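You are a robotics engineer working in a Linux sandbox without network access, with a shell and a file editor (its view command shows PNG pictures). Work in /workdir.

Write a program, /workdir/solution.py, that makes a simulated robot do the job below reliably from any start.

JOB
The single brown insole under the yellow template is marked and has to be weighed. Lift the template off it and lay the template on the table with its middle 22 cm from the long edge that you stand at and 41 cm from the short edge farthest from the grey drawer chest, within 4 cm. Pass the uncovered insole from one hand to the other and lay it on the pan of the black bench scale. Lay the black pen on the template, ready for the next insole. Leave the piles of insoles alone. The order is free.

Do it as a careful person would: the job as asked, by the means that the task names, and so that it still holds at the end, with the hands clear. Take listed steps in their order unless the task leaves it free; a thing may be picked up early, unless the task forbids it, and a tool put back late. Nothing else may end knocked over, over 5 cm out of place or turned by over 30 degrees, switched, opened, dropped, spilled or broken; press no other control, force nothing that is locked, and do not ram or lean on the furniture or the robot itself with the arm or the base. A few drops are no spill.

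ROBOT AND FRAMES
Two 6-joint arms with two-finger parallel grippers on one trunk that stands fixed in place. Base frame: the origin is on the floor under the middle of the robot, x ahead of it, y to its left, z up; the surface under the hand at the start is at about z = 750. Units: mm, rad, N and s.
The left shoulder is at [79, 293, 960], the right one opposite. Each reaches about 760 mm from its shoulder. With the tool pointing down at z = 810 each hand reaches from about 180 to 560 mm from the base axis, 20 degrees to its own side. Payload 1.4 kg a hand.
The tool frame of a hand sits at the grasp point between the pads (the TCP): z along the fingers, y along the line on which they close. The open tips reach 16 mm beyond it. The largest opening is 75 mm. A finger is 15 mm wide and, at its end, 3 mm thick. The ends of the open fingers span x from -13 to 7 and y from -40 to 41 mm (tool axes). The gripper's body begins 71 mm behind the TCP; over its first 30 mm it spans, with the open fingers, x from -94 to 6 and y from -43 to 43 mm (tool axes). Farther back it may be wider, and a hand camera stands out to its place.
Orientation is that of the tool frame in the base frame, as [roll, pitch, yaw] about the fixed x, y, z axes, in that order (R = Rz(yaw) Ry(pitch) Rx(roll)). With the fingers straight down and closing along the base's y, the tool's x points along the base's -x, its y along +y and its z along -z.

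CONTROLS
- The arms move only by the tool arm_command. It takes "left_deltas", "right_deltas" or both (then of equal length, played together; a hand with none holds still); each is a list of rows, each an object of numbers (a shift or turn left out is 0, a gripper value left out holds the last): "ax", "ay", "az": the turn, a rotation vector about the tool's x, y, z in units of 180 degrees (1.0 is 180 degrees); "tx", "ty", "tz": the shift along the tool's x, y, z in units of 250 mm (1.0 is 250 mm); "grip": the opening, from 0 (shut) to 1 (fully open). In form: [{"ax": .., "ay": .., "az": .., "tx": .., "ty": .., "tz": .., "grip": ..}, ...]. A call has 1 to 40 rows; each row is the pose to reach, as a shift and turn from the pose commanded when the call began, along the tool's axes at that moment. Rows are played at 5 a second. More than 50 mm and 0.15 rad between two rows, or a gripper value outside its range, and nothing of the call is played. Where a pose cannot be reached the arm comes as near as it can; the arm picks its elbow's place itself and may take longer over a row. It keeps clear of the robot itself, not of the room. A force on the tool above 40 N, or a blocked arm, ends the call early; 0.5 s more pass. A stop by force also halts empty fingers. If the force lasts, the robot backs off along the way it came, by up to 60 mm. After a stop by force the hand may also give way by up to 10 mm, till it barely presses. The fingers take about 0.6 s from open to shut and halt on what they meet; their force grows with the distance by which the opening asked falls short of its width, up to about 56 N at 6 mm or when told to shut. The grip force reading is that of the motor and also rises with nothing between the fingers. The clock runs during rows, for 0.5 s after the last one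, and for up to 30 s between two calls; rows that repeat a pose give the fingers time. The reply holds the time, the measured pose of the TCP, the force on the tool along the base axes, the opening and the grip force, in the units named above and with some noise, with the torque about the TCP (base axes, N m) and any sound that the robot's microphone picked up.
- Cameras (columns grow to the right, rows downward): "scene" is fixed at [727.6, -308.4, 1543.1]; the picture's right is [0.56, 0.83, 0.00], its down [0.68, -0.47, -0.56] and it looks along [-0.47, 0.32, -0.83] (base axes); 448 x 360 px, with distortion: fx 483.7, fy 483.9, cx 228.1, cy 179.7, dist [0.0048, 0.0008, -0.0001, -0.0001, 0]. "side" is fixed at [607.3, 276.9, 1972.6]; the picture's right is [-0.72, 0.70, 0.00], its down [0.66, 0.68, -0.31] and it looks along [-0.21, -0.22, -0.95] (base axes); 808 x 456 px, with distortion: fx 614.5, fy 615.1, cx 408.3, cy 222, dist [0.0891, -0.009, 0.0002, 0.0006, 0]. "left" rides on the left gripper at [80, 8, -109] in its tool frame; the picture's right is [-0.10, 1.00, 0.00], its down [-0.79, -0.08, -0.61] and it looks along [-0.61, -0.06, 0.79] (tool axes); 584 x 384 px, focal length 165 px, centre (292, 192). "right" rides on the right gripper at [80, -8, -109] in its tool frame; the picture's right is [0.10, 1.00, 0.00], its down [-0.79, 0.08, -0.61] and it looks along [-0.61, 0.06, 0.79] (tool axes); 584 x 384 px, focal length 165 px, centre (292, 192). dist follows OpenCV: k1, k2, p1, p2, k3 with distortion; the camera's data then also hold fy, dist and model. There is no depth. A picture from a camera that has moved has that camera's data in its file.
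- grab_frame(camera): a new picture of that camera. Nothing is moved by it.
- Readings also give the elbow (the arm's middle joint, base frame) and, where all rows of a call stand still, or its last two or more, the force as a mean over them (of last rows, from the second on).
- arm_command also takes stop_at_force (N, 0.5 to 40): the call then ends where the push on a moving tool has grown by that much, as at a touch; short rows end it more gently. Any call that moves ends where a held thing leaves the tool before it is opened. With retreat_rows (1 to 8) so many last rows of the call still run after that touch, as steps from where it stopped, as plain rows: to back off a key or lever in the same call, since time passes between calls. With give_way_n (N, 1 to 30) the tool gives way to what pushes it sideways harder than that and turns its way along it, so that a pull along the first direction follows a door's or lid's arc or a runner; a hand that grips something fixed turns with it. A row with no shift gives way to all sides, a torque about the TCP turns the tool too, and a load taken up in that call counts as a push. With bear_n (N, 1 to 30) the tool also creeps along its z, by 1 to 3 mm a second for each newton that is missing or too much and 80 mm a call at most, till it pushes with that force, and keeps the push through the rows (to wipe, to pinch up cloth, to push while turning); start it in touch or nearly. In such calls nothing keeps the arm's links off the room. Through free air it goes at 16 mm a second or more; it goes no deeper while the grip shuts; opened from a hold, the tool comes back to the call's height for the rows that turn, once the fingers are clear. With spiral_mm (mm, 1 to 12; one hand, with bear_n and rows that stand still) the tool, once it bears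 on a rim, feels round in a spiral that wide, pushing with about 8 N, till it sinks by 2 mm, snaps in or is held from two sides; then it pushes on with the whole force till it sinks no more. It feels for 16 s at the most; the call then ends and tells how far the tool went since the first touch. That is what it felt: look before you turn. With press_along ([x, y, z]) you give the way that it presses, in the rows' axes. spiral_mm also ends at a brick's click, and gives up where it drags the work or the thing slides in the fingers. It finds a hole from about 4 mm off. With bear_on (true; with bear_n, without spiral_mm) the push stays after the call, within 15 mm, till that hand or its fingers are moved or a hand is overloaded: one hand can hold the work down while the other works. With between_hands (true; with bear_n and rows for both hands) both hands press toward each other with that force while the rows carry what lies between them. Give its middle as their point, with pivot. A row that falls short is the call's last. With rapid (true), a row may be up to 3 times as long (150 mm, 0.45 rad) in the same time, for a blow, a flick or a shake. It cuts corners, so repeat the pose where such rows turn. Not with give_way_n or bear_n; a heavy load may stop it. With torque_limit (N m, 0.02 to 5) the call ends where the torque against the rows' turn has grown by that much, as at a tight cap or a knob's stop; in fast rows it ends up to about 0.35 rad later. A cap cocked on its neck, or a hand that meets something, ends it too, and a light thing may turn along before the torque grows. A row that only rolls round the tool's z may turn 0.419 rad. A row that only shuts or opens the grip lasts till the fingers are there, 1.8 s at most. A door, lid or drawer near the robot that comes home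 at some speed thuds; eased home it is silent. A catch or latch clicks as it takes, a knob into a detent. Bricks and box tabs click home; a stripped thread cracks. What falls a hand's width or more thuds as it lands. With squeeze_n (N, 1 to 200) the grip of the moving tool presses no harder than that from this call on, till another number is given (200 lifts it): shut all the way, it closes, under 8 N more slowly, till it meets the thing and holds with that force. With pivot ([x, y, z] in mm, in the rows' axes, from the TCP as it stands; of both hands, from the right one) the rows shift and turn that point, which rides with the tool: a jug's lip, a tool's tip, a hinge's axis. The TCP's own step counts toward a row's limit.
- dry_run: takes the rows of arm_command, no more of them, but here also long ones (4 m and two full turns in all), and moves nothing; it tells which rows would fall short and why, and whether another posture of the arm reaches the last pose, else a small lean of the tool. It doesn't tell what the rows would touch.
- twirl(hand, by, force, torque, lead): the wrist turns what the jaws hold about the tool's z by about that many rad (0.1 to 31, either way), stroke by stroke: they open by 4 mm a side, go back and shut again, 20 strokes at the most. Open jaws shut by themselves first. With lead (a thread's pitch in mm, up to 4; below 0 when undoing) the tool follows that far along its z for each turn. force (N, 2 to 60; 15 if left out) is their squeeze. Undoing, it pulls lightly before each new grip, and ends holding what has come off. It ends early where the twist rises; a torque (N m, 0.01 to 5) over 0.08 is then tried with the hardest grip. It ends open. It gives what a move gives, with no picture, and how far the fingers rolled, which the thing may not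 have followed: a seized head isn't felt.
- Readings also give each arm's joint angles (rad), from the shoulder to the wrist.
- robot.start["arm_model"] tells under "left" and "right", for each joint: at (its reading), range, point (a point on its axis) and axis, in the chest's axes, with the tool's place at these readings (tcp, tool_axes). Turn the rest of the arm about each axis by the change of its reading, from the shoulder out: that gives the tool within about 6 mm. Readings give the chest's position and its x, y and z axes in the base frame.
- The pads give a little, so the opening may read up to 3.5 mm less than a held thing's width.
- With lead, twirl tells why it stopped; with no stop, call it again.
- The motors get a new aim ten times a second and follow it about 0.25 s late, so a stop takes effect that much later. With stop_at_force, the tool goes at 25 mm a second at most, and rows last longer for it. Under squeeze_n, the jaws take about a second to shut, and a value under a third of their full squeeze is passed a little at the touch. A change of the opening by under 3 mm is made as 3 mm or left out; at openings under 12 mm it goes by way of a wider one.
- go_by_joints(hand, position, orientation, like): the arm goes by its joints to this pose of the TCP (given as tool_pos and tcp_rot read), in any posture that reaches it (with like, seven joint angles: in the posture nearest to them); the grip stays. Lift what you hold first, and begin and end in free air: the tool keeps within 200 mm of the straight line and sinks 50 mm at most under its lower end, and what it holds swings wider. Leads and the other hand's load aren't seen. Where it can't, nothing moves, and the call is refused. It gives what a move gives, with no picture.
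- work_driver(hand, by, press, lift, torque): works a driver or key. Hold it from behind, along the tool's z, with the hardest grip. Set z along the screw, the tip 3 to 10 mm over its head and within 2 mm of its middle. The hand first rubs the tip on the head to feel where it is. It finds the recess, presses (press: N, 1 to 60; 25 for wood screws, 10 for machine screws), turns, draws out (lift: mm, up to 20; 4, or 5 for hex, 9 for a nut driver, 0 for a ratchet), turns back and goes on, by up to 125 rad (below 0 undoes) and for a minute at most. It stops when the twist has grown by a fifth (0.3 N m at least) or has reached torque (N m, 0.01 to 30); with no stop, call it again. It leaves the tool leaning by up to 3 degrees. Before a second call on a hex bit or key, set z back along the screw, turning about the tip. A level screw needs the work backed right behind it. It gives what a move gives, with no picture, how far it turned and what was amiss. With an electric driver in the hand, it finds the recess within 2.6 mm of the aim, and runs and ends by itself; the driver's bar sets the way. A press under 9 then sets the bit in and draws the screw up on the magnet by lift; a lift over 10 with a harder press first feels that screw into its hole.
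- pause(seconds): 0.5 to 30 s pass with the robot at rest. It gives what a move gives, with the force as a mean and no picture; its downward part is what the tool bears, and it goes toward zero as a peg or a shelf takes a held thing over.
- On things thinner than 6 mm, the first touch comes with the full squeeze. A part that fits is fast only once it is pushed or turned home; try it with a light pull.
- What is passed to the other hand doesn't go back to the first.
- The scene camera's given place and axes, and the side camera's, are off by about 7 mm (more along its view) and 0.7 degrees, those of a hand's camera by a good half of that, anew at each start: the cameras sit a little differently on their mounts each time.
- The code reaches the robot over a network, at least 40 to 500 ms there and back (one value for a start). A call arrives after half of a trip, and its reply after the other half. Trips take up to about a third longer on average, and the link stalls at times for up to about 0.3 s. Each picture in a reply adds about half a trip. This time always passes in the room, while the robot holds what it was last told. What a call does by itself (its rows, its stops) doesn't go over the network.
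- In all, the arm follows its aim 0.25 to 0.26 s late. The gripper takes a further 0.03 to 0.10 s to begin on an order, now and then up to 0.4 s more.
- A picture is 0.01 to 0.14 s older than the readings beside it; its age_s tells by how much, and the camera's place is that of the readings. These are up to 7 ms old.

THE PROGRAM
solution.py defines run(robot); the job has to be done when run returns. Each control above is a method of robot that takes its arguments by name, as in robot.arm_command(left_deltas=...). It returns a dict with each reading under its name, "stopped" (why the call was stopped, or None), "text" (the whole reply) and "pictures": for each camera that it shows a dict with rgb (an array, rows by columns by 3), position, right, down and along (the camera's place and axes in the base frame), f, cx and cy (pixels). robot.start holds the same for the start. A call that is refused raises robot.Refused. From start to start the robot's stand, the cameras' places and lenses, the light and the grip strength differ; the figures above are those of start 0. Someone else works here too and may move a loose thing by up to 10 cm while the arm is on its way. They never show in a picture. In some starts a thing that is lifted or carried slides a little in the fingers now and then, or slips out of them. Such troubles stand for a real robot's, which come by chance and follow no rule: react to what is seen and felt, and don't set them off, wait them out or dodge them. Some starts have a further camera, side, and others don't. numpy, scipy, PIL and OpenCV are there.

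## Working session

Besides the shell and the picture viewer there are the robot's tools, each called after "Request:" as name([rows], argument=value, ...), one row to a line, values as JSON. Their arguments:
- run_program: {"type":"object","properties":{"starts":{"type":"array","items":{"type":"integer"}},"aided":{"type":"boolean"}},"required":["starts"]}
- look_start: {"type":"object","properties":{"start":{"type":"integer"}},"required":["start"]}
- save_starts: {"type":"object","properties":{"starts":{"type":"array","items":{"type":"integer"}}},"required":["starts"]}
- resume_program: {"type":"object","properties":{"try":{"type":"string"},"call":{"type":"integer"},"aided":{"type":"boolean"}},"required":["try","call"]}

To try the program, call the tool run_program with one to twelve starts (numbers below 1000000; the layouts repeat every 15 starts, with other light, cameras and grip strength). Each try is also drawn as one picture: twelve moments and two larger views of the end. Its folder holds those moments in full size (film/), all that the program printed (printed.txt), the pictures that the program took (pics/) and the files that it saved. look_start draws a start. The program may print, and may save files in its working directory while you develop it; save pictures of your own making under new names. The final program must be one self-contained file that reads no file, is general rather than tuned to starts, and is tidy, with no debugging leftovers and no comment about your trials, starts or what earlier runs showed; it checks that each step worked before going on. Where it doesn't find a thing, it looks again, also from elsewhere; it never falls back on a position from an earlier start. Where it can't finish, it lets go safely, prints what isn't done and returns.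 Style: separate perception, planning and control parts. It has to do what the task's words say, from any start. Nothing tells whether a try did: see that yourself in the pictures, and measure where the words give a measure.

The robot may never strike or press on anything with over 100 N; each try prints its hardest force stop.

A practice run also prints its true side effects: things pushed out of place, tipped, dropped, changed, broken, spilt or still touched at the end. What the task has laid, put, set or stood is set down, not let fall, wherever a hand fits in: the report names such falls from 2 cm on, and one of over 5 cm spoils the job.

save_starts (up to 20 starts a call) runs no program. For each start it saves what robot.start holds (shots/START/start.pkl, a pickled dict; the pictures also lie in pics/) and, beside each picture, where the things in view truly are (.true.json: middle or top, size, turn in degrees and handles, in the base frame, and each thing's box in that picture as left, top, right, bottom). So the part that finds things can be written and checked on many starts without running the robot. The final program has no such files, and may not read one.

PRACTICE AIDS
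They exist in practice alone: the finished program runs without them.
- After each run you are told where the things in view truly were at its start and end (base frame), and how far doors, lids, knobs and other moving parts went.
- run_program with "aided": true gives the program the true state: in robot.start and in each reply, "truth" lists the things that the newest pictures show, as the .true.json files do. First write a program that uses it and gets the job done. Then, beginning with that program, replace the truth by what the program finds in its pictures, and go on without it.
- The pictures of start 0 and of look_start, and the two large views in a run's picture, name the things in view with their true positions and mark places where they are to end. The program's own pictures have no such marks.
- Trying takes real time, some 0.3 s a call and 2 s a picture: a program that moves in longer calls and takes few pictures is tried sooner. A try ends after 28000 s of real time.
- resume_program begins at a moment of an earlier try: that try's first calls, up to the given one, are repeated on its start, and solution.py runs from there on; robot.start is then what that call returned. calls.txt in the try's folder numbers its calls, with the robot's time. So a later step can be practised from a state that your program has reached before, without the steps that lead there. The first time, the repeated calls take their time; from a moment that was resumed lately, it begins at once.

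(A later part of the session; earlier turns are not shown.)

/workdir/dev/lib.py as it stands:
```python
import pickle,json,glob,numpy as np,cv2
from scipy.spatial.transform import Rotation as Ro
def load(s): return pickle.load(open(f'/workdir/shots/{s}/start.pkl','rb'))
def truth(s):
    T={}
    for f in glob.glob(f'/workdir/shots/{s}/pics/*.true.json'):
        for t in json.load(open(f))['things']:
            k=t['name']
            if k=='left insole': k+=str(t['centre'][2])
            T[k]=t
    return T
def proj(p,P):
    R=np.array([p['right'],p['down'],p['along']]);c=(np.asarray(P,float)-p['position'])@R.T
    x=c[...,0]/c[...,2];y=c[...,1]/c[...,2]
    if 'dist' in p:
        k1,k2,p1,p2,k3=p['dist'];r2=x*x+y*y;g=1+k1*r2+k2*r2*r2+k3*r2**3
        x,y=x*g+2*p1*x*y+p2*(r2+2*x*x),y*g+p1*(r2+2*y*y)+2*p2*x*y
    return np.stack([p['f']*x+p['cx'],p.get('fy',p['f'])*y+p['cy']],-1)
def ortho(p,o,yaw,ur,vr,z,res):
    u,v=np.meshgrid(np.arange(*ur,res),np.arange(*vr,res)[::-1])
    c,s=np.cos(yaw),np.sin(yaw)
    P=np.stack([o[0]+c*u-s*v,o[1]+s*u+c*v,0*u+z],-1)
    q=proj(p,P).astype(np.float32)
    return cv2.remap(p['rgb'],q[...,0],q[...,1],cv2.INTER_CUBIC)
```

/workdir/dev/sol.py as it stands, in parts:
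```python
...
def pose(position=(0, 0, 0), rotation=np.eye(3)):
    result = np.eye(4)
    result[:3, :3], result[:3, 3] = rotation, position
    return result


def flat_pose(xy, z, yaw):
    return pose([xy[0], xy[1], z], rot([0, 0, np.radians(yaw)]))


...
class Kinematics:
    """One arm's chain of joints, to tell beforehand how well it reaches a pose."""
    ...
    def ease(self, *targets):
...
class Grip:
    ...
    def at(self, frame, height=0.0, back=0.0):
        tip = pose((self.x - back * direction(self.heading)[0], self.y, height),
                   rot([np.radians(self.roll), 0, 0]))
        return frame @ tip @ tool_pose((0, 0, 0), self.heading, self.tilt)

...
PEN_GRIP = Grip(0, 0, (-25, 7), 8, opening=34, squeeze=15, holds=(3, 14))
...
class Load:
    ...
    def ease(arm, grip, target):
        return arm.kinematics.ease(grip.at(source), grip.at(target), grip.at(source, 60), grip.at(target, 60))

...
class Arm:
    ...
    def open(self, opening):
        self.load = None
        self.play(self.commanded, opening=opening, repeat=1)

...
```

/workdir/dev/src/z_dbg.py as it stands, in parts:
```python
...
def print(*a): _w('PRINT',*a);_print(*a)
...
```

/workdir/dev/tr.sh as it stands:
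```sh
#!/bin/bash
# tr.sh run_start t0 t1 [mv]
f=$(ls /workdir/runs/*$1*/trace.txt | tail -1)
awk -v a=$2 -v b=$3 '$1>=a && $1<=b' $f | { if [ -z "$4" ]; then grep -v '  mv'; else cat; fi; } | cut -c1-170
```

```bash
cd /workdir; ls runs/036_start2 runs/036_start2/film; cat dev/src/tpl.txt; cat dev/sumr.py; tail -5 runs/036_start2/calls.txt
```

```text
runs/036_start2:
calls.txt
film
film.png
log.pkl
pics
printed.txt
solution.py
trace.txt

runs/036_start2/film:
00_0s.png
01_33s.png
02_65s.png
03_101s.png
04_140s.png
05_199s.png
06_246s.png
07_335s.png
08_450s.png
09_523s.png
10_609s.png
11_702s.png
    (-115.5, 1, 0.8, -0.2), (-114.7, -3.6, 0.8, -0.2), (-113.1, -8.4, 1, -0.1),
    (-108.7, -14.4, 1.3, 0.2), (-100.3, -19, 1.9, 0.8), (-90, -19.6, 2.6, 1.5),
    (-80, -19.7, 3.3, 2.2), (-80, -32.9, 3.3, 2.2), (-80, -34.4, 2.4, -3.2, -2.3),
    (-52.4, -31.3, 4.2, -1.4, -2.3), (-52.4, -29.8, 5.1, 4), (-52.4, -18.4, 5.1, 4),
    (-39.9, -17.1, 4.8, 3.8), (-25, -15.9, 3.5, 2.5), (-10.1, -16.8, 2.7, 1.7),
    (-0.1, -18.8, 1.9, 0.8), (10.2, -21.6, 1.1, 0.1), (15.8, -25.2, 0.8, -0.2),
    (15.8, -34.8, 0.8, -0.2), (15.8, -36.3, 0, -5.7, -2.3), (30, -43.1, -0.7, -6.3, -2.3),
    (45, -47.9, -0.8, -6.5, -2.3), (58.4, -49.1, -0.8, -6.4, -2.3), (58.4, -47.6, 0.1, -0.9),
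    (58.4, -39.5, 0.1, -0.9), (70.1, -40.1, 0.1, -1), (85.1, -36.9, 0, -1),
    (100.5, -29.6, 0.1, -0.9), (111.2, -18.9, 0.2, -0.8), (114.3, -10.1, 0.3, -0.8),
    (115.5, -2, 0.3, -0.7), (113.7, 9.3, 0.3, -0.8), (107.3, 20.2, 0.2, -0.8),
    (99.8, 26.7, 0.1, -0.9), (92.1, 32.2, 0, -1), (92.1, 39.4, 0, -1),
    (92.1, 40.9, -0.9, -6.5, 2.3), (80, 45.4, -0.8, -6.5, 2.3), (65, 48.1, -0.8, -6.4, 2.3),
    (47.1, 48.8, -0.8, -6.4, 2.3), (47.1, 47.3, 0.1, -1), (47.1, 39.9, 0.1, -1),
    (34.7, 36.6, 0, -1), (19.8, 31, 0.7, -0.4), (4.8, 25, 1.4, 0.4), (-10.1, 20.9, 2.7, 1.7),
    (-25, 19.6, 3.5, 2.5), (-43.1, 20.4, 4.9, 3.9), (-43.1, 34.4, 4.9, 3.9),
    (-43.1, 35.9, 4, -1.6, 2.3), (-64.7, 36.2, 3.5, -2.1, 2.3), (-64.7, 34.7, 4.4, 3.4),
    (-64.7, 21.4, 4.4, 3.4), (-85, 21.9, 2.9, 1.9), (-100.2, 20.7, 1.9, 0.9),
    (-108.3, 16.4, 1.3, 0.3), (-113, 10.8, 1, -0.1), (-114.7, 5.6, 0.8, -0.2),import sys,glob,re
for d in sorted(glob.glob(f'/workdir/runs/{sys.argv[1]}_start*')):
    L=open(d+'/trace.txt').read().split('\n');o=d.split('_start')[1]+':'
    for i,l in enumerate(L):
        if '== seize' in l: o+=' '+re.sub(r'\s+',' ',L[i-1].split('follow')[1]).replace('template','T').replace('insole','I').replace('pen','P').strip()
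        if ' goal ' in l: o+=' G'+l.split('goal')[1].split(']')[0][:13]+']'
    print(o)
    for l in L:
        if 'PRINT Setback' in l or 'stopped' in l or 'STAY' in l or 'sound' in l: print('     ',l[:7],l[7:].split('Setback in')[-1][-150:])
443 691.0 s grab_frame
444 695.1 s arm_command
445 698.0 s arm_command
446 698.4 s grab_frame
447 701.9 s arm_command
```

```bash
cd /workdir/dev; cat vp.py; python3 vp.py 036_start2 2 1.0 0 0 584 384 46 48 49 50
```

```text
import sys,pickle,cv2,numpy as np
sys.path.insert(0,'/workdir/dev')
from sol import *
def getview(P,i):
    cam,p,r,mounts,tr=P[i];v=View(p);v.n=i;v.cam=cam;v.r=r;v.truth=tr
    if cam in('left','right'):
        v.tool=v.camera@inv(nominal_mount(cam));v.camera=v.tool@P[min(i+1,len(P)-1)][3][cam=='right'];mask_gripper(v,v.tool,r[cam+'_opening'])
    return v
def runlog(run):
    import glob
    return pickle.load(open(glob.glob(f'/workdir/runs/{run}*/log.pkl')[0],'rb'))
TH=dict(template=TEMPLATE,insole=INSOLE,pen=PEN,scale=SCALE)
if __name__=='__main__':
    # vp.py run cols scale x0 y0 x1 y1 idx...
    L,P=runlog(sys.argv[1]);cols,sc=int(sys.argv[2]),float(sys.argv[3]);x0,y0,x1,y1=map(int,sys.argv[4:8]);ims=[]
    for i in map(int,sys.argv[8:]):
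        v=getview(P,i);im=cv2.resize(P[i][1]['rgb'][:,:,::-1],None,fx=sc,fy=sc,interpolation=cv2.INTER_CUBIC)
        for l in L:
            if l[1]==i:
                v.camera=l[3];pts,px,_,_=TH[l[2]].outline.silhouette(v,l[5]@np.diag([1,l[7],1,1]))
                for u in px: cv2.circle(im,tuple(np.round(((u+.5)*sc-.5)*16).astype(int)),12,(0,255,0) if l[6]>.6 else (0,0,255),-1,cv2.LINE_AA,4)
        out=np.zeros((int((y1-y0)*sc),int((x1-x0)*sc),3),np.uint8);c=im[int(y0*sc):,int(x0*sc):][:out.shape[0],:out.shape[1]];out[:c.shape[0],:c.shape[1]]=c
        cv2.putText(out,f'{i} {v.cam}',(4,14),0,.5,(0,255,255));ims.append(out)
    while len(ims)%cols: ims.append(ims[0]*0)
    cv2.imwrite('/workdir/dev/out/t.png',np.vstack([np.hstack(ims[i:i+cols]) for i in range(0,len(ims),cols)]))
```

View /workdir/dev/out/t.png

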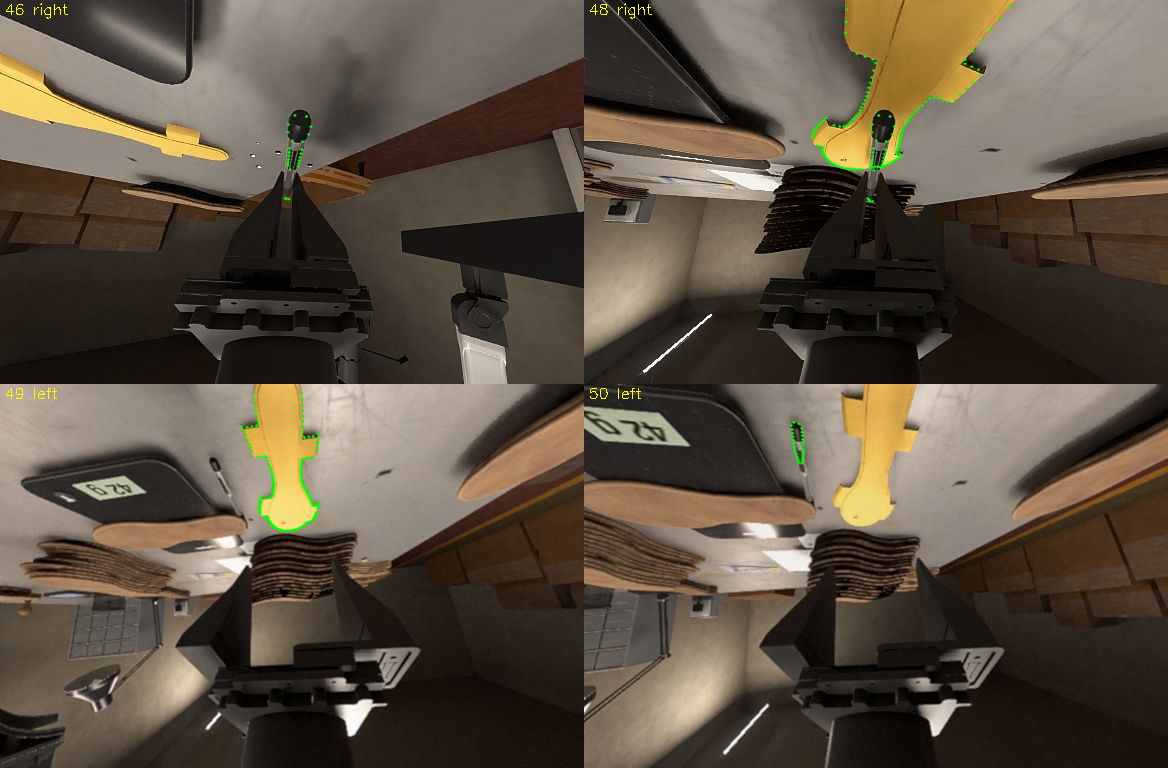

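```bash
cd /workdir/dev; cat > t30.py <<'E'
import sys,glob,re,numpy as np
for run in sys.argv[1:]:
  for d in sorted(glob.glob(f'/workdir/runs/{run}_start*')):
    L=open(d+'/trace.txt').read().split('\n')
    for i,l in enumerate(L):
        if '== check_pen' in l:
            j=i-1
            while j>0 and '==' not in L[j]: j-=1
            if 'set_down' not in L[j]: continue
            s=next((x for x in L[i:i+25] if 'search' in x and ' pen' in x),'')
            plan=next(x for x in L[:j][::-1] if ' plan ' in x)
            tf=next(x for x in L[:j][::-1] if 'fit' in x and 'template' in x)
            ld=next(x for x in L[:j][::-1] if 'load pen' in x)
            mv=[x for x in L[j:i] if ' mv ' in x]
            k=next(n for n,x in enumerate(L[j:i]) if 'touch' in x)
            num=lambda x,n=0:np.array(re.findall(r'\[([^\]]*)\]',x)[n].split(),float)
            tp=num(tf);yaw=num(tf,1)[2];tip=num(L[j+k]);rel=tip-tp
            c,s_=np.cos(np.radians(yaw)),np.sin(np.radians(yaw))
            print(d.split('/')[-1],plan.split()[2:6],'skew %.0f'%((num(plan,1)[2]-yaw+90)%180-90),'inhand',num(ld),'tip in T %.0f %.0f %.0f'%(c*rel[0]+s_*rel[1],-s_*rel[0]+c*rel[1],rel[2]),'lag %.0f'%num(L[j+k-1],1)[2],'|',s.split('pen')[-1][:28])
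E
python3 t30.py 029 033 034 035 036
```

```text
029_start1004 ['left', '0', '0.0', '30'] skew -0 inhand [-4.3  0.7 -0.4] tip in T 15 5 7 lag 12 |  0.51 [28.  8.] 180; 0.30 [-
029_start1011 ['left', '0', '0.0', '30'] skew -0 inhand [ 2.8 -0.1 -5.5] tip in T 13 2 7 lag 11 |  0.66 [18.  4.] 0; 0.39 [-58
029_start1041 ['left', '0', '0.0', '30'] skew -0 inhand [ 0.3  0.4 -3.5] tip in T 13 2 7 lag 15 |  0.71 [16.  2.] 0; 0.41 [-58
029_start1044 ['left', '0', '0.0', '30'] skew -0 inhand [ 0.3  0.7 -2. ] tip in T 16 3 10 lag 11 |  0.68 [18.  0.] 0; 0.40 [-58
029_start1045 ['left', '0', '0.0', '38'] skew 0 inhand [-4.9  1.1 -1.7] tip in T 7 3 7 lag 13 |  0.63 [10.  0.] 0; 0.37 [-60
029_start1071 ['left', '0', '0.0', '30'] skew 0 inhand [ 1.1 -0.2 -8. ] tip in T 15 1 5 lag 11 |  0.76 [20.  2.] 0; 0.46 [-58
029_start1085 ['left', '0', '0.0', '30'] skew -0 inhand [-3.7  0.1 -5.4] tip in T 9 2 5 lag 13 |  0.67 [16.  0.] 0; 0.40 [-60
029_start1088 ['right', '0', '180.0', '30'] skew 12 inhand [ -9.8  -1.9 -14. ] tip in T 20 8 5 lag 11 |  0.59 [26.  8.] -165; 0.31 [
029_start1094 ['left', '0', '0.0', '30'] skew -0 inhand [-1.5 -0.2 -4.5] tip in T 11 3 5 lag 13 |  0.67 [18.  4.] 0; 0.39 [-58
029_start115 ['left', '0', '0.0', '38'] skew 0 inhand [-4.5  0.4 -3.7] tip in T 7 0 6 lag 13 |  0.66 [12. -2.] 0; 0.40 [-60
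033_start1044 ['left', '0', '0.0', '30'] skew -0 inhand [ 1.3 -0.1 -2. ] tip in T 18 2 9 lag 10 |  0.68 [22.  0.] 0; 0.41 [-58
033_start1088 ['right', '0', '180.0', '38'] skew 12 inhand [ -7.8  -1.7 -11.4] tip in T 19 12 5 lag 12 |  0.59 [16. 10.] -165;
033_start1088 ['right', '15', '180.0', '30'] skew 12 inhand [  4.5  -2.4 -17.1] tip in T 6 4 3 lag 23 |  0.55 [22.  4.] -165;
033_start1094 ['left', '0', '0.0', '30'] skew -0 inhand [-2.2 -0.  -4.4] tip in T 12 4 6 lag 13 |  0.74 [18.  2.] 0; 0.42 [-58
033_start120 ['left', '0', '0.0', '30'] skew 0 inhand [ 1.1 -0.2 -9.6] tip in T 15 2 4 lag 12 |  0.71 [22.  2.] 0; 0.40 [-58
033_start121 ['left', '0', '0.0', '30'] skew 15 inhand [-3.6  0.4 -4.4] tip in T 9 1 6 lag 11 |  0.60 [14.  2.] 15; 0.41 [-5
033_start122 ['right', '0', '180.0', '38'] skew 15 inhand [-5.1  3.5 -3.7] tip in T 17 1 11 lag 12 |  0.66 [10.  0.] -168; 0.38 [
034_start123 ['left', '0', '0.0', '30'] skew -0 inhand [-0.2 -0.  -7.8] tip in T 10 2 4 lag 13 |  0.67 [16.  0.] 0; 0.42 [-58
034_start124 ['left', '0', '0.0', '38'] skew 0 inhand [-5.4 -0.1 -4.5] tip in T 10 0 6 lag 16 |  0.73 [18.  2.] 0; 0.47 [-58
034_start125 ['left', '0', '0.0', '30'] skew -0 inhand [-3.  -0.2 -3.9] tip in T 7 2 5 lag 12 |  0.74 [12.  2.] 0; 0.40 [-58
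034_start126 ['left', '0', '0.0', '30'] skew -0 inhand [ 0.3 -0.2 -5. ] tip in T 14 2 8 lag 13 |  0.73 [18.  2.] 0; 0.42 [-60
034_start127 ['left', '0', '0.0', '30'] skew 0 inhand [-5.8  0.7 -1.4] tip in T 7 1 8 lag 15 |  0.60 [12.  2.] 0; 0.38 [-58
034_start128 ['right', '0', '180.0', '38'] skew 12 inhand [-5.8  0.  -7.4] tip in T 17 5 7 lag 10 |  0.60 [16.  6.] -165; 0.37 [
034_start129 ['left', '0', '0.0', '30'] skew -0 inhand [ 3.3  0.2 -4.2] tip in T 18 3 10 lag 11 |  0.68 [20.  0.] 0; 0.42 [-58
034_start130 ['left', '0', '0.0', '38'] skew 0 inhand [-2.8  0.2 -5.6] tip in T 11 1 5 lag 10 |  0.62 [16.  2.] 0; 0.43 [-60
034_start131 ['left', '0', '0.0', '30'] skew -0 inhand [-1.8 -0.  -6.6] tip in T 10 1 6 lag 13 |  0.66 [14.  0.] 0; 0.40 [-58
034_start132 ['left', '0', '0.0', '38'] skew -0 inhand [-4.9  0.5 -2.9] tip in T 12 2 8 lag 12 |  0.70 [20.  2.] 0; 0.44 [-58
034_start133 ['left', '0', '0.0', '30'] skew -0 inhand [-4.8  0.6 -2. ] tip in T 8 1 10 lag 10 |  0.66 [10.  0.] 0; 0.32 [-60
034_start134 ['left', '0', '0.0', '30'] skew -0 inhand [-1.2 -0.4 -7.3] tip in T 15 5 5 lag 15 |  0.72 [24.  4.] 0; 0.42 [-58
035_start0 ['left', '0', '0.0', '30'] skew -1 inhand [ 4.4  0.4 -6.8] tip in T 18 2 6 lag 10 |  0.67 [18.  2.] 0; 0.42 [-58
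035_start1 ['left', '0', '0.0', '38'] skew 1 inhand [-2.1 -0.2 -7.8] tip in T 9 1 4 lag 15 |  0.65 [18.  0.] 0; 0.40 [-58
035_start2 ['right', '-15', '180.0', '38'] skew 19 inhand [-24.9   3.4 -10.7] tip in T 38 7 2 lag 16 |  0.62 [16. -4.] -168; 0.34 [
035_start3 ['left', '0', '0.0', '30'] skew 2 inhand [ 2.6 -0.3 -6. ] tip in T 16 3 4 lag 11 |  0.61 [12.  2.] 0; 0.39 [-58
035_start4 ['left', '0', '0.0', '38'] skew 0 inhand [ 2.5  0.  -9.5] tip in T 17 2 2 lag 13 |  0.67 [22.  2.] 0; 0.43 [-58
035_start9 ['left', '0', '0.0', '30'] skew -0 inhand [ 0.9 -0.1 -4.8] tip in T 20 3 7 lag 13 |  0.73 [24.  4.] 0; 0.44 [-58
036_start0 ['left', '0', '0.0', '30'] skew -0 inhand [ 1.9 -0.3 -6.8] tip in T 16 1 5 lag 14 |  0.67 [20.  0.] 0; 0.41 [-58
036_start2 ['right', '0', '180.0', '38'] skew 16 inhand [ -3.5   1.3 -11.9] tip in T 15 6 6 lag 23 | 
036_start4 ['left', '0', '0.0', '38'] skew 0 inhand [-0.5 -0.5 -8. ] tip in T 14 0 5 lag 13 |  0.75 [24.  0.] 0; 0.45 [-58
```

```bash
cd /workdir/dev; for r in 033_start1088 034_start128 033_start122; do f=../runs/$r/trace.txt; n=$(grep -n "== check_pen" $f | head -1 | cut -d: -f1); sed -n "$((n-24)),$((n))p" $f | cut -c1-120; echo; done; cat t27.py
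```

```text
 204.8   fit 42 pen 0.76 w1.00 [579.5 -97.  779.7] [  0.1  -0.5 148.8]
 204.8  load pen [ -7.8  -1.7 -11.4] [-0.1  0.1  0.1] 8.7 28.2
 204.8   search 42 template 0.46 [575.4 -94.8] -45;
 204.8   fit 42 template 0.91 w1.00 [574.  -93.2 760.9] [  0.1  -4.1 -44.4]
 204.8 == set_down
 206.2     mv r [ 588.8 -103.2  767.4] err [-0.8  2.9 -0.8] F [6.  3.8 1.1] o 8.7 27.8   
 207.1     mv r [ 588.8 -103.8  767.6] err [-1.3  1.1 -5.7] F [ 5.5  3.3 -1.4] o 8.7 27.9   
 208.0     mv r [ 587.  -103.3  768.9] err [-3.6 -0.3 -9.2] F [ 4.9  3.9 -1.2] o 8.7 28.5   
 208.9     mv r [ 589.  -102.4  772.3] err [-4.  -0.8 -9.4] F [ 5.6  2.9 -2.2] o 8.7 27.9   
 209.8     mv r [ 588.9 -102.3  771.9] err [-4.1 -0.7 -7.3] F [ 1.8  1.  -0.5] o 8.7 28.1   
 210.7     mv r [ 589.8 -102.1  771.2] err [-3.3 -0.5 -5.5] F [-2.1  1.1 -0.3] o 8.7 27.7   
 211.6     mv r [ 590.  -101.4  771.3] err [-3.1  0.1 -2.9] F [-2.2 -0.8 -0.8] o 8.7 28.0   
 212.5     mv r [ 590.9 -100.7  771.5] err [-2.3  0.8 -0.2] F [-0.3  0.2  1.4] o 8.7 27.8   
 213.4     mv r [ 591.3 -100.7  771.5] err [-1.9  0.8  2.3] F [0.4 0.  0.7] o 8.7 28.0   
 214.3     mv r [593.7 -99.9 772.3] err [0.4 1.5 5.5] F [3.7 2.9 0.8] o 8.7 27.6   
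 215.2     mv r [593.4 -99.6 771.1] err [0.1 1.8 6.8] F [1.8 2.1 0.5] o 8.7 27.5   
 216.4     mv r [593.5 -99.9 768.6] err [0.2 1.5 6.8] F [-0.3  0.2  0.7] o 8.7 27.4   
 217.3     mv r [593.7 -99.5 766.3] err [0.4 1.9 7. ] F [-0.6  0.7  2. ] o 8.7 27.6   
 218.2     mv r [594.4 -99.6 766. ] err [1.1 1.8 9.2] F [-4.8 -1.9  2.4] o 8.7 27.9   
 219.1     mv r [595.7 -98.3 766.2] err [ 2.2  3.1 11.9] F [2.  1.3 2.2] o 8.7 28.2   
 219.1 touch True [595.7 -98.3 766.2]
 220.0     mv r [595.9 -98.8 766.2] err [2.4 2.6 7.9] F [-4.2 -2.3  1.9] o 8.7 27.7   
 221.7     mv r [595.8 -97.9 766.7] err [2.3 3.4 8.4] F [-0.2 -0.1  0.9] o 37.6 0.1   
 223.2     mv r [593.7 -99.5 824.2] err [ -1.8  -1.5 -12.4] F [ 0.3 -0.9 -2.4] o 37.6 0.1   
 225.9 == check_pen

 234.3   fit 46 pen 0.77 w1.00 [ 581.8 -104.3  776.1] [  0.   -0.3 147.2]
 234.3  load pen [-5.8  0.  -7.4] [-0.3  0.5 -0.4] 8.5 36.0
 234.3   search 46 template 0.43 [577.4 -98.6] -48;
 234.3   fit 46 template 0.89 w1.00 [575.2 -96.  760.1] [  0.1  -4.  -44.6]
 234.3 == set_down
 235.9     mv r [ 587.9 -107.6  769.1] err [-1.2  1.3 -4.1] F [ 9.5  5.6 -2.1] o 8.5 36.3   
 236.9     mv r [ 586.9 -107.2  768.7] err [ -2.3  -0.5 -11. ] F [ 5.5  4.1 -2.1] o 8.5 35.9   
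 238.0     mv r [ 588.8 -105.4  777.2] err [-1.7 -0.7 -9.5] F [ 3.7  2.6 -1. ] o 8.5 35.5   
 239.0     mv r [ 589.  -105.3  777.1] err [-1.5 -0.6 -7.1] F [ 5.1  2.1 -0.7] o 8.5 35.9   
 240.0     mv r [ 588.4 -105.2  775.8] err [-2.1 -0.5 -5.8] F [ 4.4  2.1 -0.4] o 8.5 35.4   
 241.0     mv r [ 589.4 -104.6  775.7] err [-1.2 -0.  -3.5] F [ 5.3  4.1 -0.3] o 8.5 35.7   
 242.0     mv r [ 589.1 -104.8  773.7] err [-1.5 -0.2 -3. ] F [ 5.   3.2 -0.1] o 8.5 35.8   
 243.0     mv r [ 590.  -104.6  774. ] err [-0.6 -0.  -0.2] F [ 3.3  1.6 -0.3] o 8.5 36.2   
 244.0     mv r [ 589.3 -105.   771.5] err [-1.3 -0.4 -0.2] F [2.8 1.8 0.7] o 8.5 35.6   
 245.0     mv r [ 590.3 -104.   771.4] err [-0.4  0.5  2.2] F [1.1 1.  0. ] o 8.5 35.6   
 246.1     mv r [ 589.2 -104.4  769.3] err [-1.5  0.2  2.6] F [1.6 1.3 0.2] o 8.5 35.5   
 247.1     mv r [ 589.3 -104.3  768. ] err [-1.4  0.3  3.8] F [-1.8 -0.3  1.8] o 8.5 35.6   
 248.1     mv r [ 590.2 -104.   768. ] err [-0.6  0.5  6.3] F [ 6.   2.8 -0.1] o 8.5 35.7   
 249.1     mv r [ 590.9 -103.9  767.1] err [0.  0.6 7.9] F [-2.7 -0.1  1.2] o 8.5 35.6   
 250.1     mv r [ 591.2 -104.3  767. ] err [ 0.3  0.2 10.3] F [-1.3 -0.6  2.5] o 8.5 35.9   
 250.1 touch True [ 591.2 -104.3  767. ]
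 251.2     mv r [ 591.2 -104.3  767. ] err [0.3 0.2 6.3] F [-4.6 -2.6  3.6] o 8.5 36.1   
 252.6     mv r [ 590.9 -103.5  767.2] err [0.  1.  6.5] F [-0.1  1.   1.3] o 37.5 0.2   
 254.2     mv r [ 588.  -103.8  829. ] err [-2.7 -0.2 -8.2] F [10.7  5.4 -0.9] o 37.5 0.1   
 257.0 == check_pen

 194.5     mv r [ 589.7 -100.3  782.9] err [ -2.5  -2.5 -10.8] F [11.2  6.7 -2.5] o 8.6 24.4   
 195.4     mv r [592.4 -97.7 788.3] err [ -2.   -2.6 -10.7] F [ 4.2  2.6 -3.1] o 8.6 24.5   
 195.4   fit 44 pen 0.72 w1.00 [589.3 -90.5 792.1] [  0.1  -1.  151. ]
 195.4  load pen [-5.1  3.5 -3.7] [ 0.2  2.5 -2.6] 8.6 24.5
 195.4   search 44 template 0.45 [570.7 -84. ] -45;
 195.4   fit 44 template 0.88 w1.00 [581.  -87.5 747.3] [ -3.3   1.5 -44.4]
 195.4 == set_down
 197.0     mv r [594.3 -96.  775.5] err [ 0.5  0.4 -1.9] F [ 6.   3.9 -1. ] o 8.6 24.3   
 197.8     mv r [593.4 -98.4 774.3] err [2.2 1.3 5.7] F [ 1.4 -0.2  1. ] o 8.6 24.6   
 198.8     mv r [590.1 -99.8 764.3] err [0.9 0.9 3.4] F [-10.7  -7.7   1.4] o 8.6 24.4   
 199.6     mv r [591.  -99.6 763.1] err [ 0.4  0.7 -0.2] F [3.9 1.8 0.1] o 8.6 24.7   
 200.4     mv r [ 590.6 -100.5  765. ] err [-0.5 -0.3 -1.8] F [ 0.   0.2 -0.8] o 8.6 24.7   
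 201.3     mv r [ 590.9 -100.1  765.1] err [-0.2  0.1  0.8] F [-4.4 -3.8  0.2] o 8.6 24.8   
 202.2     mv r [ 590.8 -100.2  764.8] err [-0.3 -0.   3. ] F [-0.9 -1.6  1.7] o 8.6 24.4   
 203.1     mv r [591.3 -99.7 764.6] err [0.2 0.5 5.2] F [-3.7 -2.8  1.4] o 8.6 24.4   
 203.9     mv r [591.8 -99.3 762.5] err [0.7 0.9 5.7] F [-2.  -2.3  1.1] o 8.6 24.9   
 204.7     mv r [592.7 -98.9 761.7] err [1.5 1.3 7.3] F [-0.5 -0.7  1.2] o 8.6 24.5   
 205.6     mv r [593.  -98.8 758.6] err [1.8 1.4 6.7] F [-2.6 -0.4  1.7] o 8.6 24.9   
 206.4     mv r [594.  -98.4 758.5] err [2.8 1.7 9.1] F [-4.7 -3.5  2.7] o 8.6 24.5   
 207.3     mv r [594.1 -98.3 758.5] err [ 2.8  1.8 11.6] F [1.3 0.7 2.6] o 8.6 24.2   
 207.3 touch True [594.1 -98.3 758.5]
 208.1     mv r [594.1 -98.2 758.7] err [2.8 1.9 7.8] F [0.9 0.7 2.2] o 8.6 23.7   
 209.4     mv r [593.8 -99.1 757.8] err [2.6 1.  6.9] F [1.1 1.3 0.8] o 37.6 0.1   
 210.8     mv r [ 592.1 -100.4  817. ] err [ -1.5  -1.1 -10.7] F [ 0.1 -0.1 -2.7] o 37.6 0.1   
 213.5 == check_pen

from lib import load
from sol import *
import sol
np.set_printoptions(precision=1,suppress=True)
st=load(0)
class A: pass
arms=[]
for s in('left','right'):
    a=A();a.side=s;a.kinematics=Kinematics(st,s);arms.append(a)
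t=tool_pose((500,0,760),30,42);print(apply(stood_up(t,30),TIP),angle_between(stood_up(t,30),tool_pose((500,0,760),30,12)))
STANDS=np.array([(501,98.5),(607.5,205),(608,63),(537,134),(572,98),(572,169)])
for c in STANDS:
    print(c)
    T=flat_pose(c,758,-45);goal=flat_pose(c+[-34,-155],758,-45)
    grips = TEMPLATE_GRIP.variants((35, 42)) + [TEMPLATE_END_GRIP, replace(TEMPLATE_END_GRIP, tilt=42)]
    a,g,t=plan_move(arms,grips,T,turned(goal,(0,10,20,-10)))
    print('  tpl',a.side,g.x,g.heading,g.tilt,'%.0f'%yaw_of(t),'%.2f'%a.kinematics.ease(g.at(T),g.at(t),g.at(T,60),g.at(t,60)))
    I=T@INSOLE_UNDER_TEMPLATE
    print('  heel %.2f'%arms[0].kinematics.ease(HEEL_GRIP.at(I),HEEL_GRIP.at(I,60)))
    h=plan_handover(*arms,goal,794)
    print('  handover',h[:2,3],h[:2,3]-c,'%.0f'%yaw_of(h),'%.2f %.2f'%(arms[0].kinematics.ease(HEEL_GRIP.at(h)),arms[1].kinematics.ease(TAKING_GRIP.at(h,-45),TAKING_GRIP.at(h,60,30))))
    pan=flat_pose(c+[-121,-323],768,-45)
    t=plan_lay(arms[1],TAKING_GRIP,pan_targets(pan));print('  pan %.0f'%yaw_of(t),'%.2f %.2f'%(arms[1].kinematics.ease(TAKING_GRIP.at(t),TAKING_GRIP.at(t,60)),arms[1].kinematics.ease(stood_up(TAKING_GRIP.at(t),30),stood_up(TAKING_GRIP.at(t,70),30))))
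    pen=flat_pose(c+[-196,-109],755,-108)
    a,g,t=plan_move(arms,PEN_GRIP.variants((30,38)),pen,pen_targets(goal))
    print('  pen',a.side,g.heading,g.tilt,'%.0f'%yaw_of(t),'%.2f'%a.kinematics.ease(g.at(pen),g.at(t),g.at(pen,60),g.at(t,60)))
```

```bash
cd /workdir/dev; cat > t31.py <<'E'
from lib import load
from sol import *
np.set_printoptions(precision=1,suppress=True)
st=load(0)
class A: pass
arms=[]
for s in('left','right'):
    a=A();a.side=s;a.kinematics=Kinematics(st,s);arms.append(a)
STANDS=np.array([(501,98.5),(607.5,205),(608,63),(537,134),(572,98),(572,169)])
for c in STANDS:
    print(c)
    goal=flat_pose(c+[-34,-155],758,-45)
    pen=flat_pose(c+[-196,-109],755,-108)
    for X in (10,25):
      for a in arms:
        out=[]
        for tilt in (30,38,45):
          for gx in (0,15):
            hd=0 if a.side=='left' else 180
            g=replace(PEN_GRIP,tilt=tilt,heading=hd,x=-gx if hd==0 else gx)
            t=goal@pose([X,1,5])@flat_pose((0,0),0,hd)
            out.append('%d/%d:%.2f,%.2f'%(tilt,gx,a.kinematics.ease(g.at(pen),g.at(pen,60)),a.kinematics.ease(g.at(t),g.at(t,60))))
        print('  ',X,a.side[0],*out)
E
python3 t31.py
```

```text
[501.   98.5]
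   10 l 30/0:0.64,0.35 30/15:0.65,0.40 38/0:0.67,0.46 38/15:0.68,0.50 45/0:0.70,0.54 45/15:0.70,0.57
   10 r 30/0:0.74,0.37 30/15:0.76,0.37 38/0:0.69,0.38 38/15:0.64,0.38 45/0:0.58,0.39 45/15:0.53,0.39
   25 l 30/0:0.64,0.30 30/15:0.65,0.35 38/0:0.67,0.42 38/15:0.68,0.46 45/0:0.70,0.50 45/15:0.70,0.54
   25 r 30/0:0.74,0.36 30/15:0.76,0.37 38/0:0.69,0.38 38/15:0.64,0.38 45/0:0.58,0.39 45/15:0.53,0.39
[607.5 205. ]
   10 l 30/0:0.54,0.22 30/15:0.54,0.28 38/0:0.53,0.35 38/15:0.48,0.40 45/0:0.46,0.44 45/15:0.40,0.48
   10 r 30/0:0.40,-1.00 30/15:0.44,-1.00 38/0:0.49,-1.00 38/15:0.53,-1.00 45/0:0.56,-1.00 45/15:0.59,-1.00
   25 l 30/0:0.54,0.13 30/15:0.54,0.22 38/0:0.53,0.31 38/15:0.48,0.35 45/0:0.46,0.40 45/15:0.40,0.44
   25 r 30/0:0.40,-1.00 30/15:0.44,-1.00 38/0:0.49,-1.00 38/15:0.53,-1.00 45/0:0.56,-1.00 45/15:0.59,-1.00
[608.  63.]
   10 l 30/0:0.38,-1.00 30/15:0.39,-1.00 38/0:0.42,-1.00 38/15:0.43,0.06 45/0:0.45,0.19 45/15:0.45,0.26
   10 r 30/0:0.61,-1.00 30/15:0.63,-1.00 38/0:0.67,0.11 38/15:0.69,0.13 45/0:0.72,0.18 45/15:0.73,0.18
   25 l 30/0:0.38,-1.00 30/15:0.39,-1.00 38/0:0.42,-1.00 38/15:0.43,-1.00 45/0:0.45,0.07 45/15:0.45,0.19
   25 r 30/0:0.61,-1.00 30/15:0.63,-1.00 38/0:0.67,0.07 38/15:0.69,0.11 45/0:0.72,0.16 45/15:0.73,0.18
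[537. 134.]
   10 l 30/0:0.62,0.33 30/15:0.63,0.38 38/0:0.64,0.44 38/15:0.65,0.48 45/0:0.66,0.52 45/15:0.66,0.56
   10 r 30/0:0.64,0.14 30/15:0.67,0.15 38/0:0.71,0.17 38/15:0.73,0.17 45/0:0.76,0.19 45/15:0.75,0.18
   25 l 30/0:0.62,0.28 30/15:0.63,0.33 38/0:0.64,0.40 38/15:0.65,0.44 45/0:0.66,0.48 45/15:0.66,0.52
   25 r 30/0:0.64,0.13 30/15:0.67,0.14 38/0:0.71,0.17 38/15:0.73,0.17 45/0:0.76,0.19 45/15:0.75,0.19
[572.  98.]
   10 l 30/0:0.51,0.04 30/15:0.52,0.18 38/0:0.54,0.28 38/15:0.55,0.34 45/0:0.56,0.39 45/15:0.57,0.43
   10 r 30/0:0.63,0.10 30/15:0.66,0.12 38/0:0.70,0.16 38/15:0.72,0.17 45/0:0.75,0.20 45/15:0.77,0.20
   25 l 30/0:0.51,-1.00 30/15:0.52,0.04 38/0:0.54,0.21 38/15:0.55,0.28 45/0:0.56,0.34 45/15:0.57,0.39
   25 r 30/0:0.63,0.07 30/15:0.66,0.10 38/0:0.70,0.15 38/15:0.72,0.16 45/0:0.75,0.20 45/15:0.77,0.20
[572. 169.]
   10 l 30/0:0.59,0.29 30/15:0.59,0.34 38/0:0.60,0.41 38/15:0.60,0.45 45/0:0.61,0.49 45/15:0.57,0.53
   10 r 30/0:0.54,-1.00 30/15:0.57,-1.00 38/0:0.61,-1.00 38/15:0.64,-1.00 45/0:0.67,-1.00 45/15:0.69,-1.00
   25 l 30/0:0.59,0.22 30/15:0.59,0.29 38/0:0.60,0.36 38/15:0.60,0.41 45/0:0.61,0.45 45/15:0.57,0.49
   25 r 30/0:0.54,-1.00 30/15:0.57,-1.00 38/0:0.61,-1.00 38/15:0.64,-1.00 45/0:0.67,-1.00 45/15:0.69,-1.00
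```

```bash
cd /workdir/dev; ./tr.sh 036_start2 305 448 | grep -v mount | cut -c1-130 | head -100
```

```text
 305.6   search 49 template 0.77 [586.5 -94.6] -45; 0.47 [ 660.5 -174.6] 132;
 305.6   fit 49 template 0.95 w1.00 [588.1 -96.4 752.6] [ -2.1  -3.2 -46.1]
 305.6   search 49 pen
 305.6 PRINT Setback in laying the pen on the template: the pen does not lie on the template.
 305.6 == recover
 305.6 == pick
 308.0   search 50 pen 0.33 [482.8 -90.2] 126;
 308.0   fit 50 pen 0.71 w1.00 [ 493.1 -110.7  727.2] [ -0.1  -0.4 125.6]
 310.4   search 51 pen 0.33 [481.1 -86.7] 126;
 310.4   fit 51 pen 0.21 w1.00 [484.3 -91.  741.8] [ -0.   -0.  124.4]
 310.4   fit 51 pen 0.19 w1.00 [475.5 -80.2 736.2] [ -0.    0.4 124.4]
 315.0   search 52 pen 0.45 [ 440. -150.] 42; 0.45 [ 380. -210.] -132; 0.40 [ 550. -158.] -51;
 315.0   search 53 pen 0.45 [ 370. -190.] -135; 0.43 [ 424. -136.] 45; 0.36 [ 540. -152.] -51;
 320.6   search 54 pen 0.38 [476. -88.] 132; 0.35 [ 532. -156.] -54;
 320.6   fit 54 pen 0.33 w1.00 [479.9 -86.5 753.9] [  0.2   0.5 128. ]
 320.6   fit 54 pen 0.60 w1.00 [ 534.3 -156.7  750. ] [ -0.    0.3 -54. ]
 322.7   search 55 pen 0.34 [480.3 -86.7] 126; 0.31 [ 530.3 -154.7] -54;
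 322.7   fit 55 pen 0.35 w1.00 [477.8 -70.  741.5] [  0.   -0.2 117. ]
 322.7   fit 55 pen 0.47 w1.00 [ 536.5 -167.6  738. ] [  0.   -0.4 -55.3]
 322.7   fit 55 pen 0.44 w1.00 [ 536.  -166.3  739.6] [  0.   -0.6 -55. ]
 325.5   search 56 pen 0.39 [478. -82.] 126; 0.32 [ 524. -148.] -54;
 325.5   fit 56 pen 0.39 w1.00 [464.  -81.9 764.8] [ -0.1   0.4 129.3]
 325.5   fit 56 pen 0.51 w1.00 [ 523.1 -149.4  758.7] [ -0.    0.  -53.4]
 325.5   fit 56 pen 0.54 w1.00 [ 394.  -198.2  758. ] [  -0.8    0.  -139.2]
 328.1   search 57 pen 0.34 [481.1 -87.4] 126; 0.30 [ 535.1 -153.4] -48;
 328.1   fit 57 pen 0.54 w1.00 [487.4 -97.9 733.3] [ -0.   -0.  125.3]
 328.1   fit 57 pen 0.52 w1.00 [ 538.7 -171.1  733.2] [  0.    0.  -55.2]
 328.1   fit 57 pen 0.52 w1.00 [ 538.3 -170.6  733.7] [  0.    0.1 -55.2]
 331.3   search 58 pen
 337.4   search 59 pen 0.38 [ 514. -164.] -57; 0.37 [462. -88.] 126; 0.33 [ 436. -168.] 54;
 345.2   search 60 pen 0.34 [472. -72.] 123; 0.32 [ 530. -142.] -45;
 345.2   fit 60 pen 0.57 w1.00 [481.3 -90.4 738.6] [  0.   -0.1 124.4]
 345.2   fit 60 pen 0.40 w1.00 [ 527.7 -144.9  772.2] [  0.1  -0.3 -48.5]
 345.2   fit 60 pen 0.42 w1.00 [ 535.9 -169.6  734.4] [  0.1   0.2 -55.3]
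 347.7   search 61 pen 0.34 [484. -82.] 126;
 347.7   fit 61 pen 0.24 w1.00 [487.7 -88.3 743.5] [  0.    0.  126.5]
 347.7   fit 61 pen 0.00 w1.00 [462. -88. 755.] [  0.   0. 126.]
 351.1   search 62 pen 0.31 [ 636. -318.] 120;
 358.4   search 63 pen 0.34 [ 568. -300.] 48; 0.34 [ 512. -374.] -123; 0.33 [ 644. -362.] -54;
 358.4   fit 63 pen 0.54 w1.00 [ 552.8 -264.8  783.7] [-1.   0.7 48.4]
 358.4   fit 63 pen 0.38 w1.00 [ 498.9 -357.9  771.3] [   0.4   -0.  -123.3]
 358.4   fit 63 pen 0.36 w1.00 [ 665.1 -353.3  765.3] [  0.   -0.3 -58.7]
 358.4   fit 63 pen 0.58 w1.00 [ 661.5 -345.2  751.6] [  0.1  -0.2 116.6]
 358.4 PRINT Setback in laying the pen on the template: it is out of reach.
 358.4 == recover
 358.4 == pick
 363.4   search 64 pen 0.30 [ 627.5 -313.2] 99;
 363.4   fit 64 pen 0.21 w1.00 [ 646.8 -314.   738.8] [ 0.   0.2 93.2]
 363.4   fit 64 pen 0.44 w1.00 [ 682.7 -345.   770.7] [  0.    0.1 128.5]
 367.1   search 65 pen 0.45 [ 440. -150.] 42; 0.45 [ 380. -210.] -132; 0.40 [ 550. -158.] -51;
 367.1   search 66 pen 0.45 [ 370. -190.] -135; 0.44 [ 426. -136.] 45; 0.36 [ 542. -154.] -51;
 372.6   search 67 pen 0.38 [476. -88.] 132; 0.35 [ 530. -154.] -54;
 372.6   fit 67 pen 0.35 w1.00 [479.2 -85.9 754. ] [  0.1   0.4 128. ]
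 372.6   fit 67 pen 0.57 w1.00 [ 542.4 -160.5  737.4] [  0.    0.7 -54.5]
 375.0   search 68 pen 0.33 [480.4 -86.5] 126; 0.30 [ 530.4 -154.5] -54;
 375.0   fit 68 pen 0.32 w1.00 [475.2 -69.1 745.4] [  0.   -0.1 118.3]
 375.0   fit 68 pen 0.40 w1.00 [ 535.3 -166.9  738. ] [  0.   -0.6 -55.1]
 375.0   fit 68 pen 0.45 w1.00 [ 538.5 -172.7  729.5] [  0.   -0.1 -55.3]
 377.8   search 69 pen 0.38 [476. -84.] 126; 0.36 [ 528. -152.] -54;
 377.8   fit 69 pen 0.37 w1.00 [477.7 -85.4 753.2] [  0.3   0.2 128.4]
 377.8   fit 69 pen 0.22 w1.00 [ 503.5 -131.9  754.2] [ -0.1  -0.2 -67.9]
 377.8   fit 69 pen 0.48 w1.00 [ 399.1 -208.5  744.6] [  -0.5    0.  -138.8]
 381.4   search 70 pen
 387.6   search 71 pen 0.38 [462. -88.] 126; 0.37 [ 514. -164.] -57; 0.30 [ 438. -176.] 42;
 395.1   search 72 pen 0.34 [480. -84.] 126;
 395.1   fit 72 pen 0.20 w1.00 [468.6 -68.2 749. ] [  0.    0.2 125.8]
 395.1   fit 72 pen 0.24 w1.00 [483.6 -87.8 744.9] [  0.    0.  125.6]
 397.3   search 73 pen 0.34 [472. -72.] 123; 0.31 [ 530. -142.] -45;
 397.3   fit 73 pen 0.21 w1.00 [469.3 -57.  758.5] [  0.   -0.1 115.5]
 397.3   fit 73 pen 0.41 w1.00 [ 527.4 -143.6  773.6] [  0.   -0.2 -48.2]
 397.3   fit 73 pen 0.48 w1.00 [ 537.  -171.7  731.1] [  0.   -0.  -55.5]
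 401.1   search 74 pen 0.35 [ 636. -318.] 120;
 407.6   search 75 pen 0.34 [ 646. -364.] -54; 0.33 [ 570. -298.] 48; 0.32 [ 512. -374.] -123;
 407.6   fit 75 pen 0.44 w1.00 [ 667.9 -356.2  762.8] [  0.   -0.2 -58.5]
 407.6   fit 75 pen 0.54 w1.00 [ 553.4 -265.5  782.8] [-1.   0.8 48.4]
 407.6   fit 75 pen 0.45 w1.00 [ 500.  -365.   767.9] [   0.3   -0.  -121.6]
 407.6   fit 75 pen 0.53 w1.00 [ 660.4 -341.9  753.2] [  0.1  -0.1 117. ]
 410.6   search 76 pen 0.42 [ 638. -288.] 57; 0.40 [ 414. -148.] 36; 0.39 [ 504. -158.] -57;
 416.9   search 77 pen 0.30 [484. -90.] 126;
 416.9 PRINT Setback in laying the pen on the template: the pen is not to be seen.
 416.9 == recover
 416.9 == pick
 419.7   search 78 pen 0.32 [480.4 -86.5] 123;
 419.7   fit 78 pen 0.41 w1.00 [476.8 -79.2 740.9] [ -0.1  -0.1 119.6]
 419.7   fit 78 pen 0.46 w1.00 [ 536.1 -174.8  729.2] [  0.1   0.3 -55.5]
 424.4   search 79 pen 0.45 [ 440. -150.] 42; 0.45 [ 380. -210.] -132; 0.41 [ 550. -158.] -51;
 424.4   search 80 pen 0.45 [ 370. -190.] -135; 0.44 [ 426. -136.] 45; 0.36 [ 540. -152.] -51;
 430.1   search 81 pen 0.38 [476. -88.] 132; 0.36 [ 528. -152.] -54;
 430.1   fit 81 pen 0.34 w1.00 [478.2 -86.1 755.3] [  0.1   0.5 128.1]
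 430.1   fit 81 pen 0.62 w1.00 [ 541.2 -161.   739.9] [  0.    0.7 -54.4]
 432.2   search 82 pen 0.33 [481.2 -87. ] 126;
 432.2   fit 82 pen 0.52 w1.00 [482.4 -91.2 734.7] [ -0.   -0.  124.4]
 432.2   fit 82 pen 0.48 w1.00 [ 537.9 -172.   729.8] [  0.    0.2 -55.4]
 432.2 plan right 0 0.0 38 [ 595.8 -102.9  759.6] [  0.    0.  -31.1]
 440.3   search 83 pen 0.36 [ 525.9 -146. ] -45; 0.34 [467.9 -78. ] 126; 0.33 [ 401.9 -158. ] 45;
 440.3   fit 83 pen 0.56 w1.00 [ 524.1 -150.5  754.2] [ -0.   -0.2 -48.9]
 440.3 plan right 0 0.0 38 [ 595.8 -102.9  759.6] [  0.    0.  -31.1]
 440.3 == lift
 443.9   fit 84 pen 0.39 w1.00 [ 535.3 -155.3  731.9] [  0.    2.3 -48.9]
 443.9 PRINT Setback in laying the pen on the template: the pen has moved.
```

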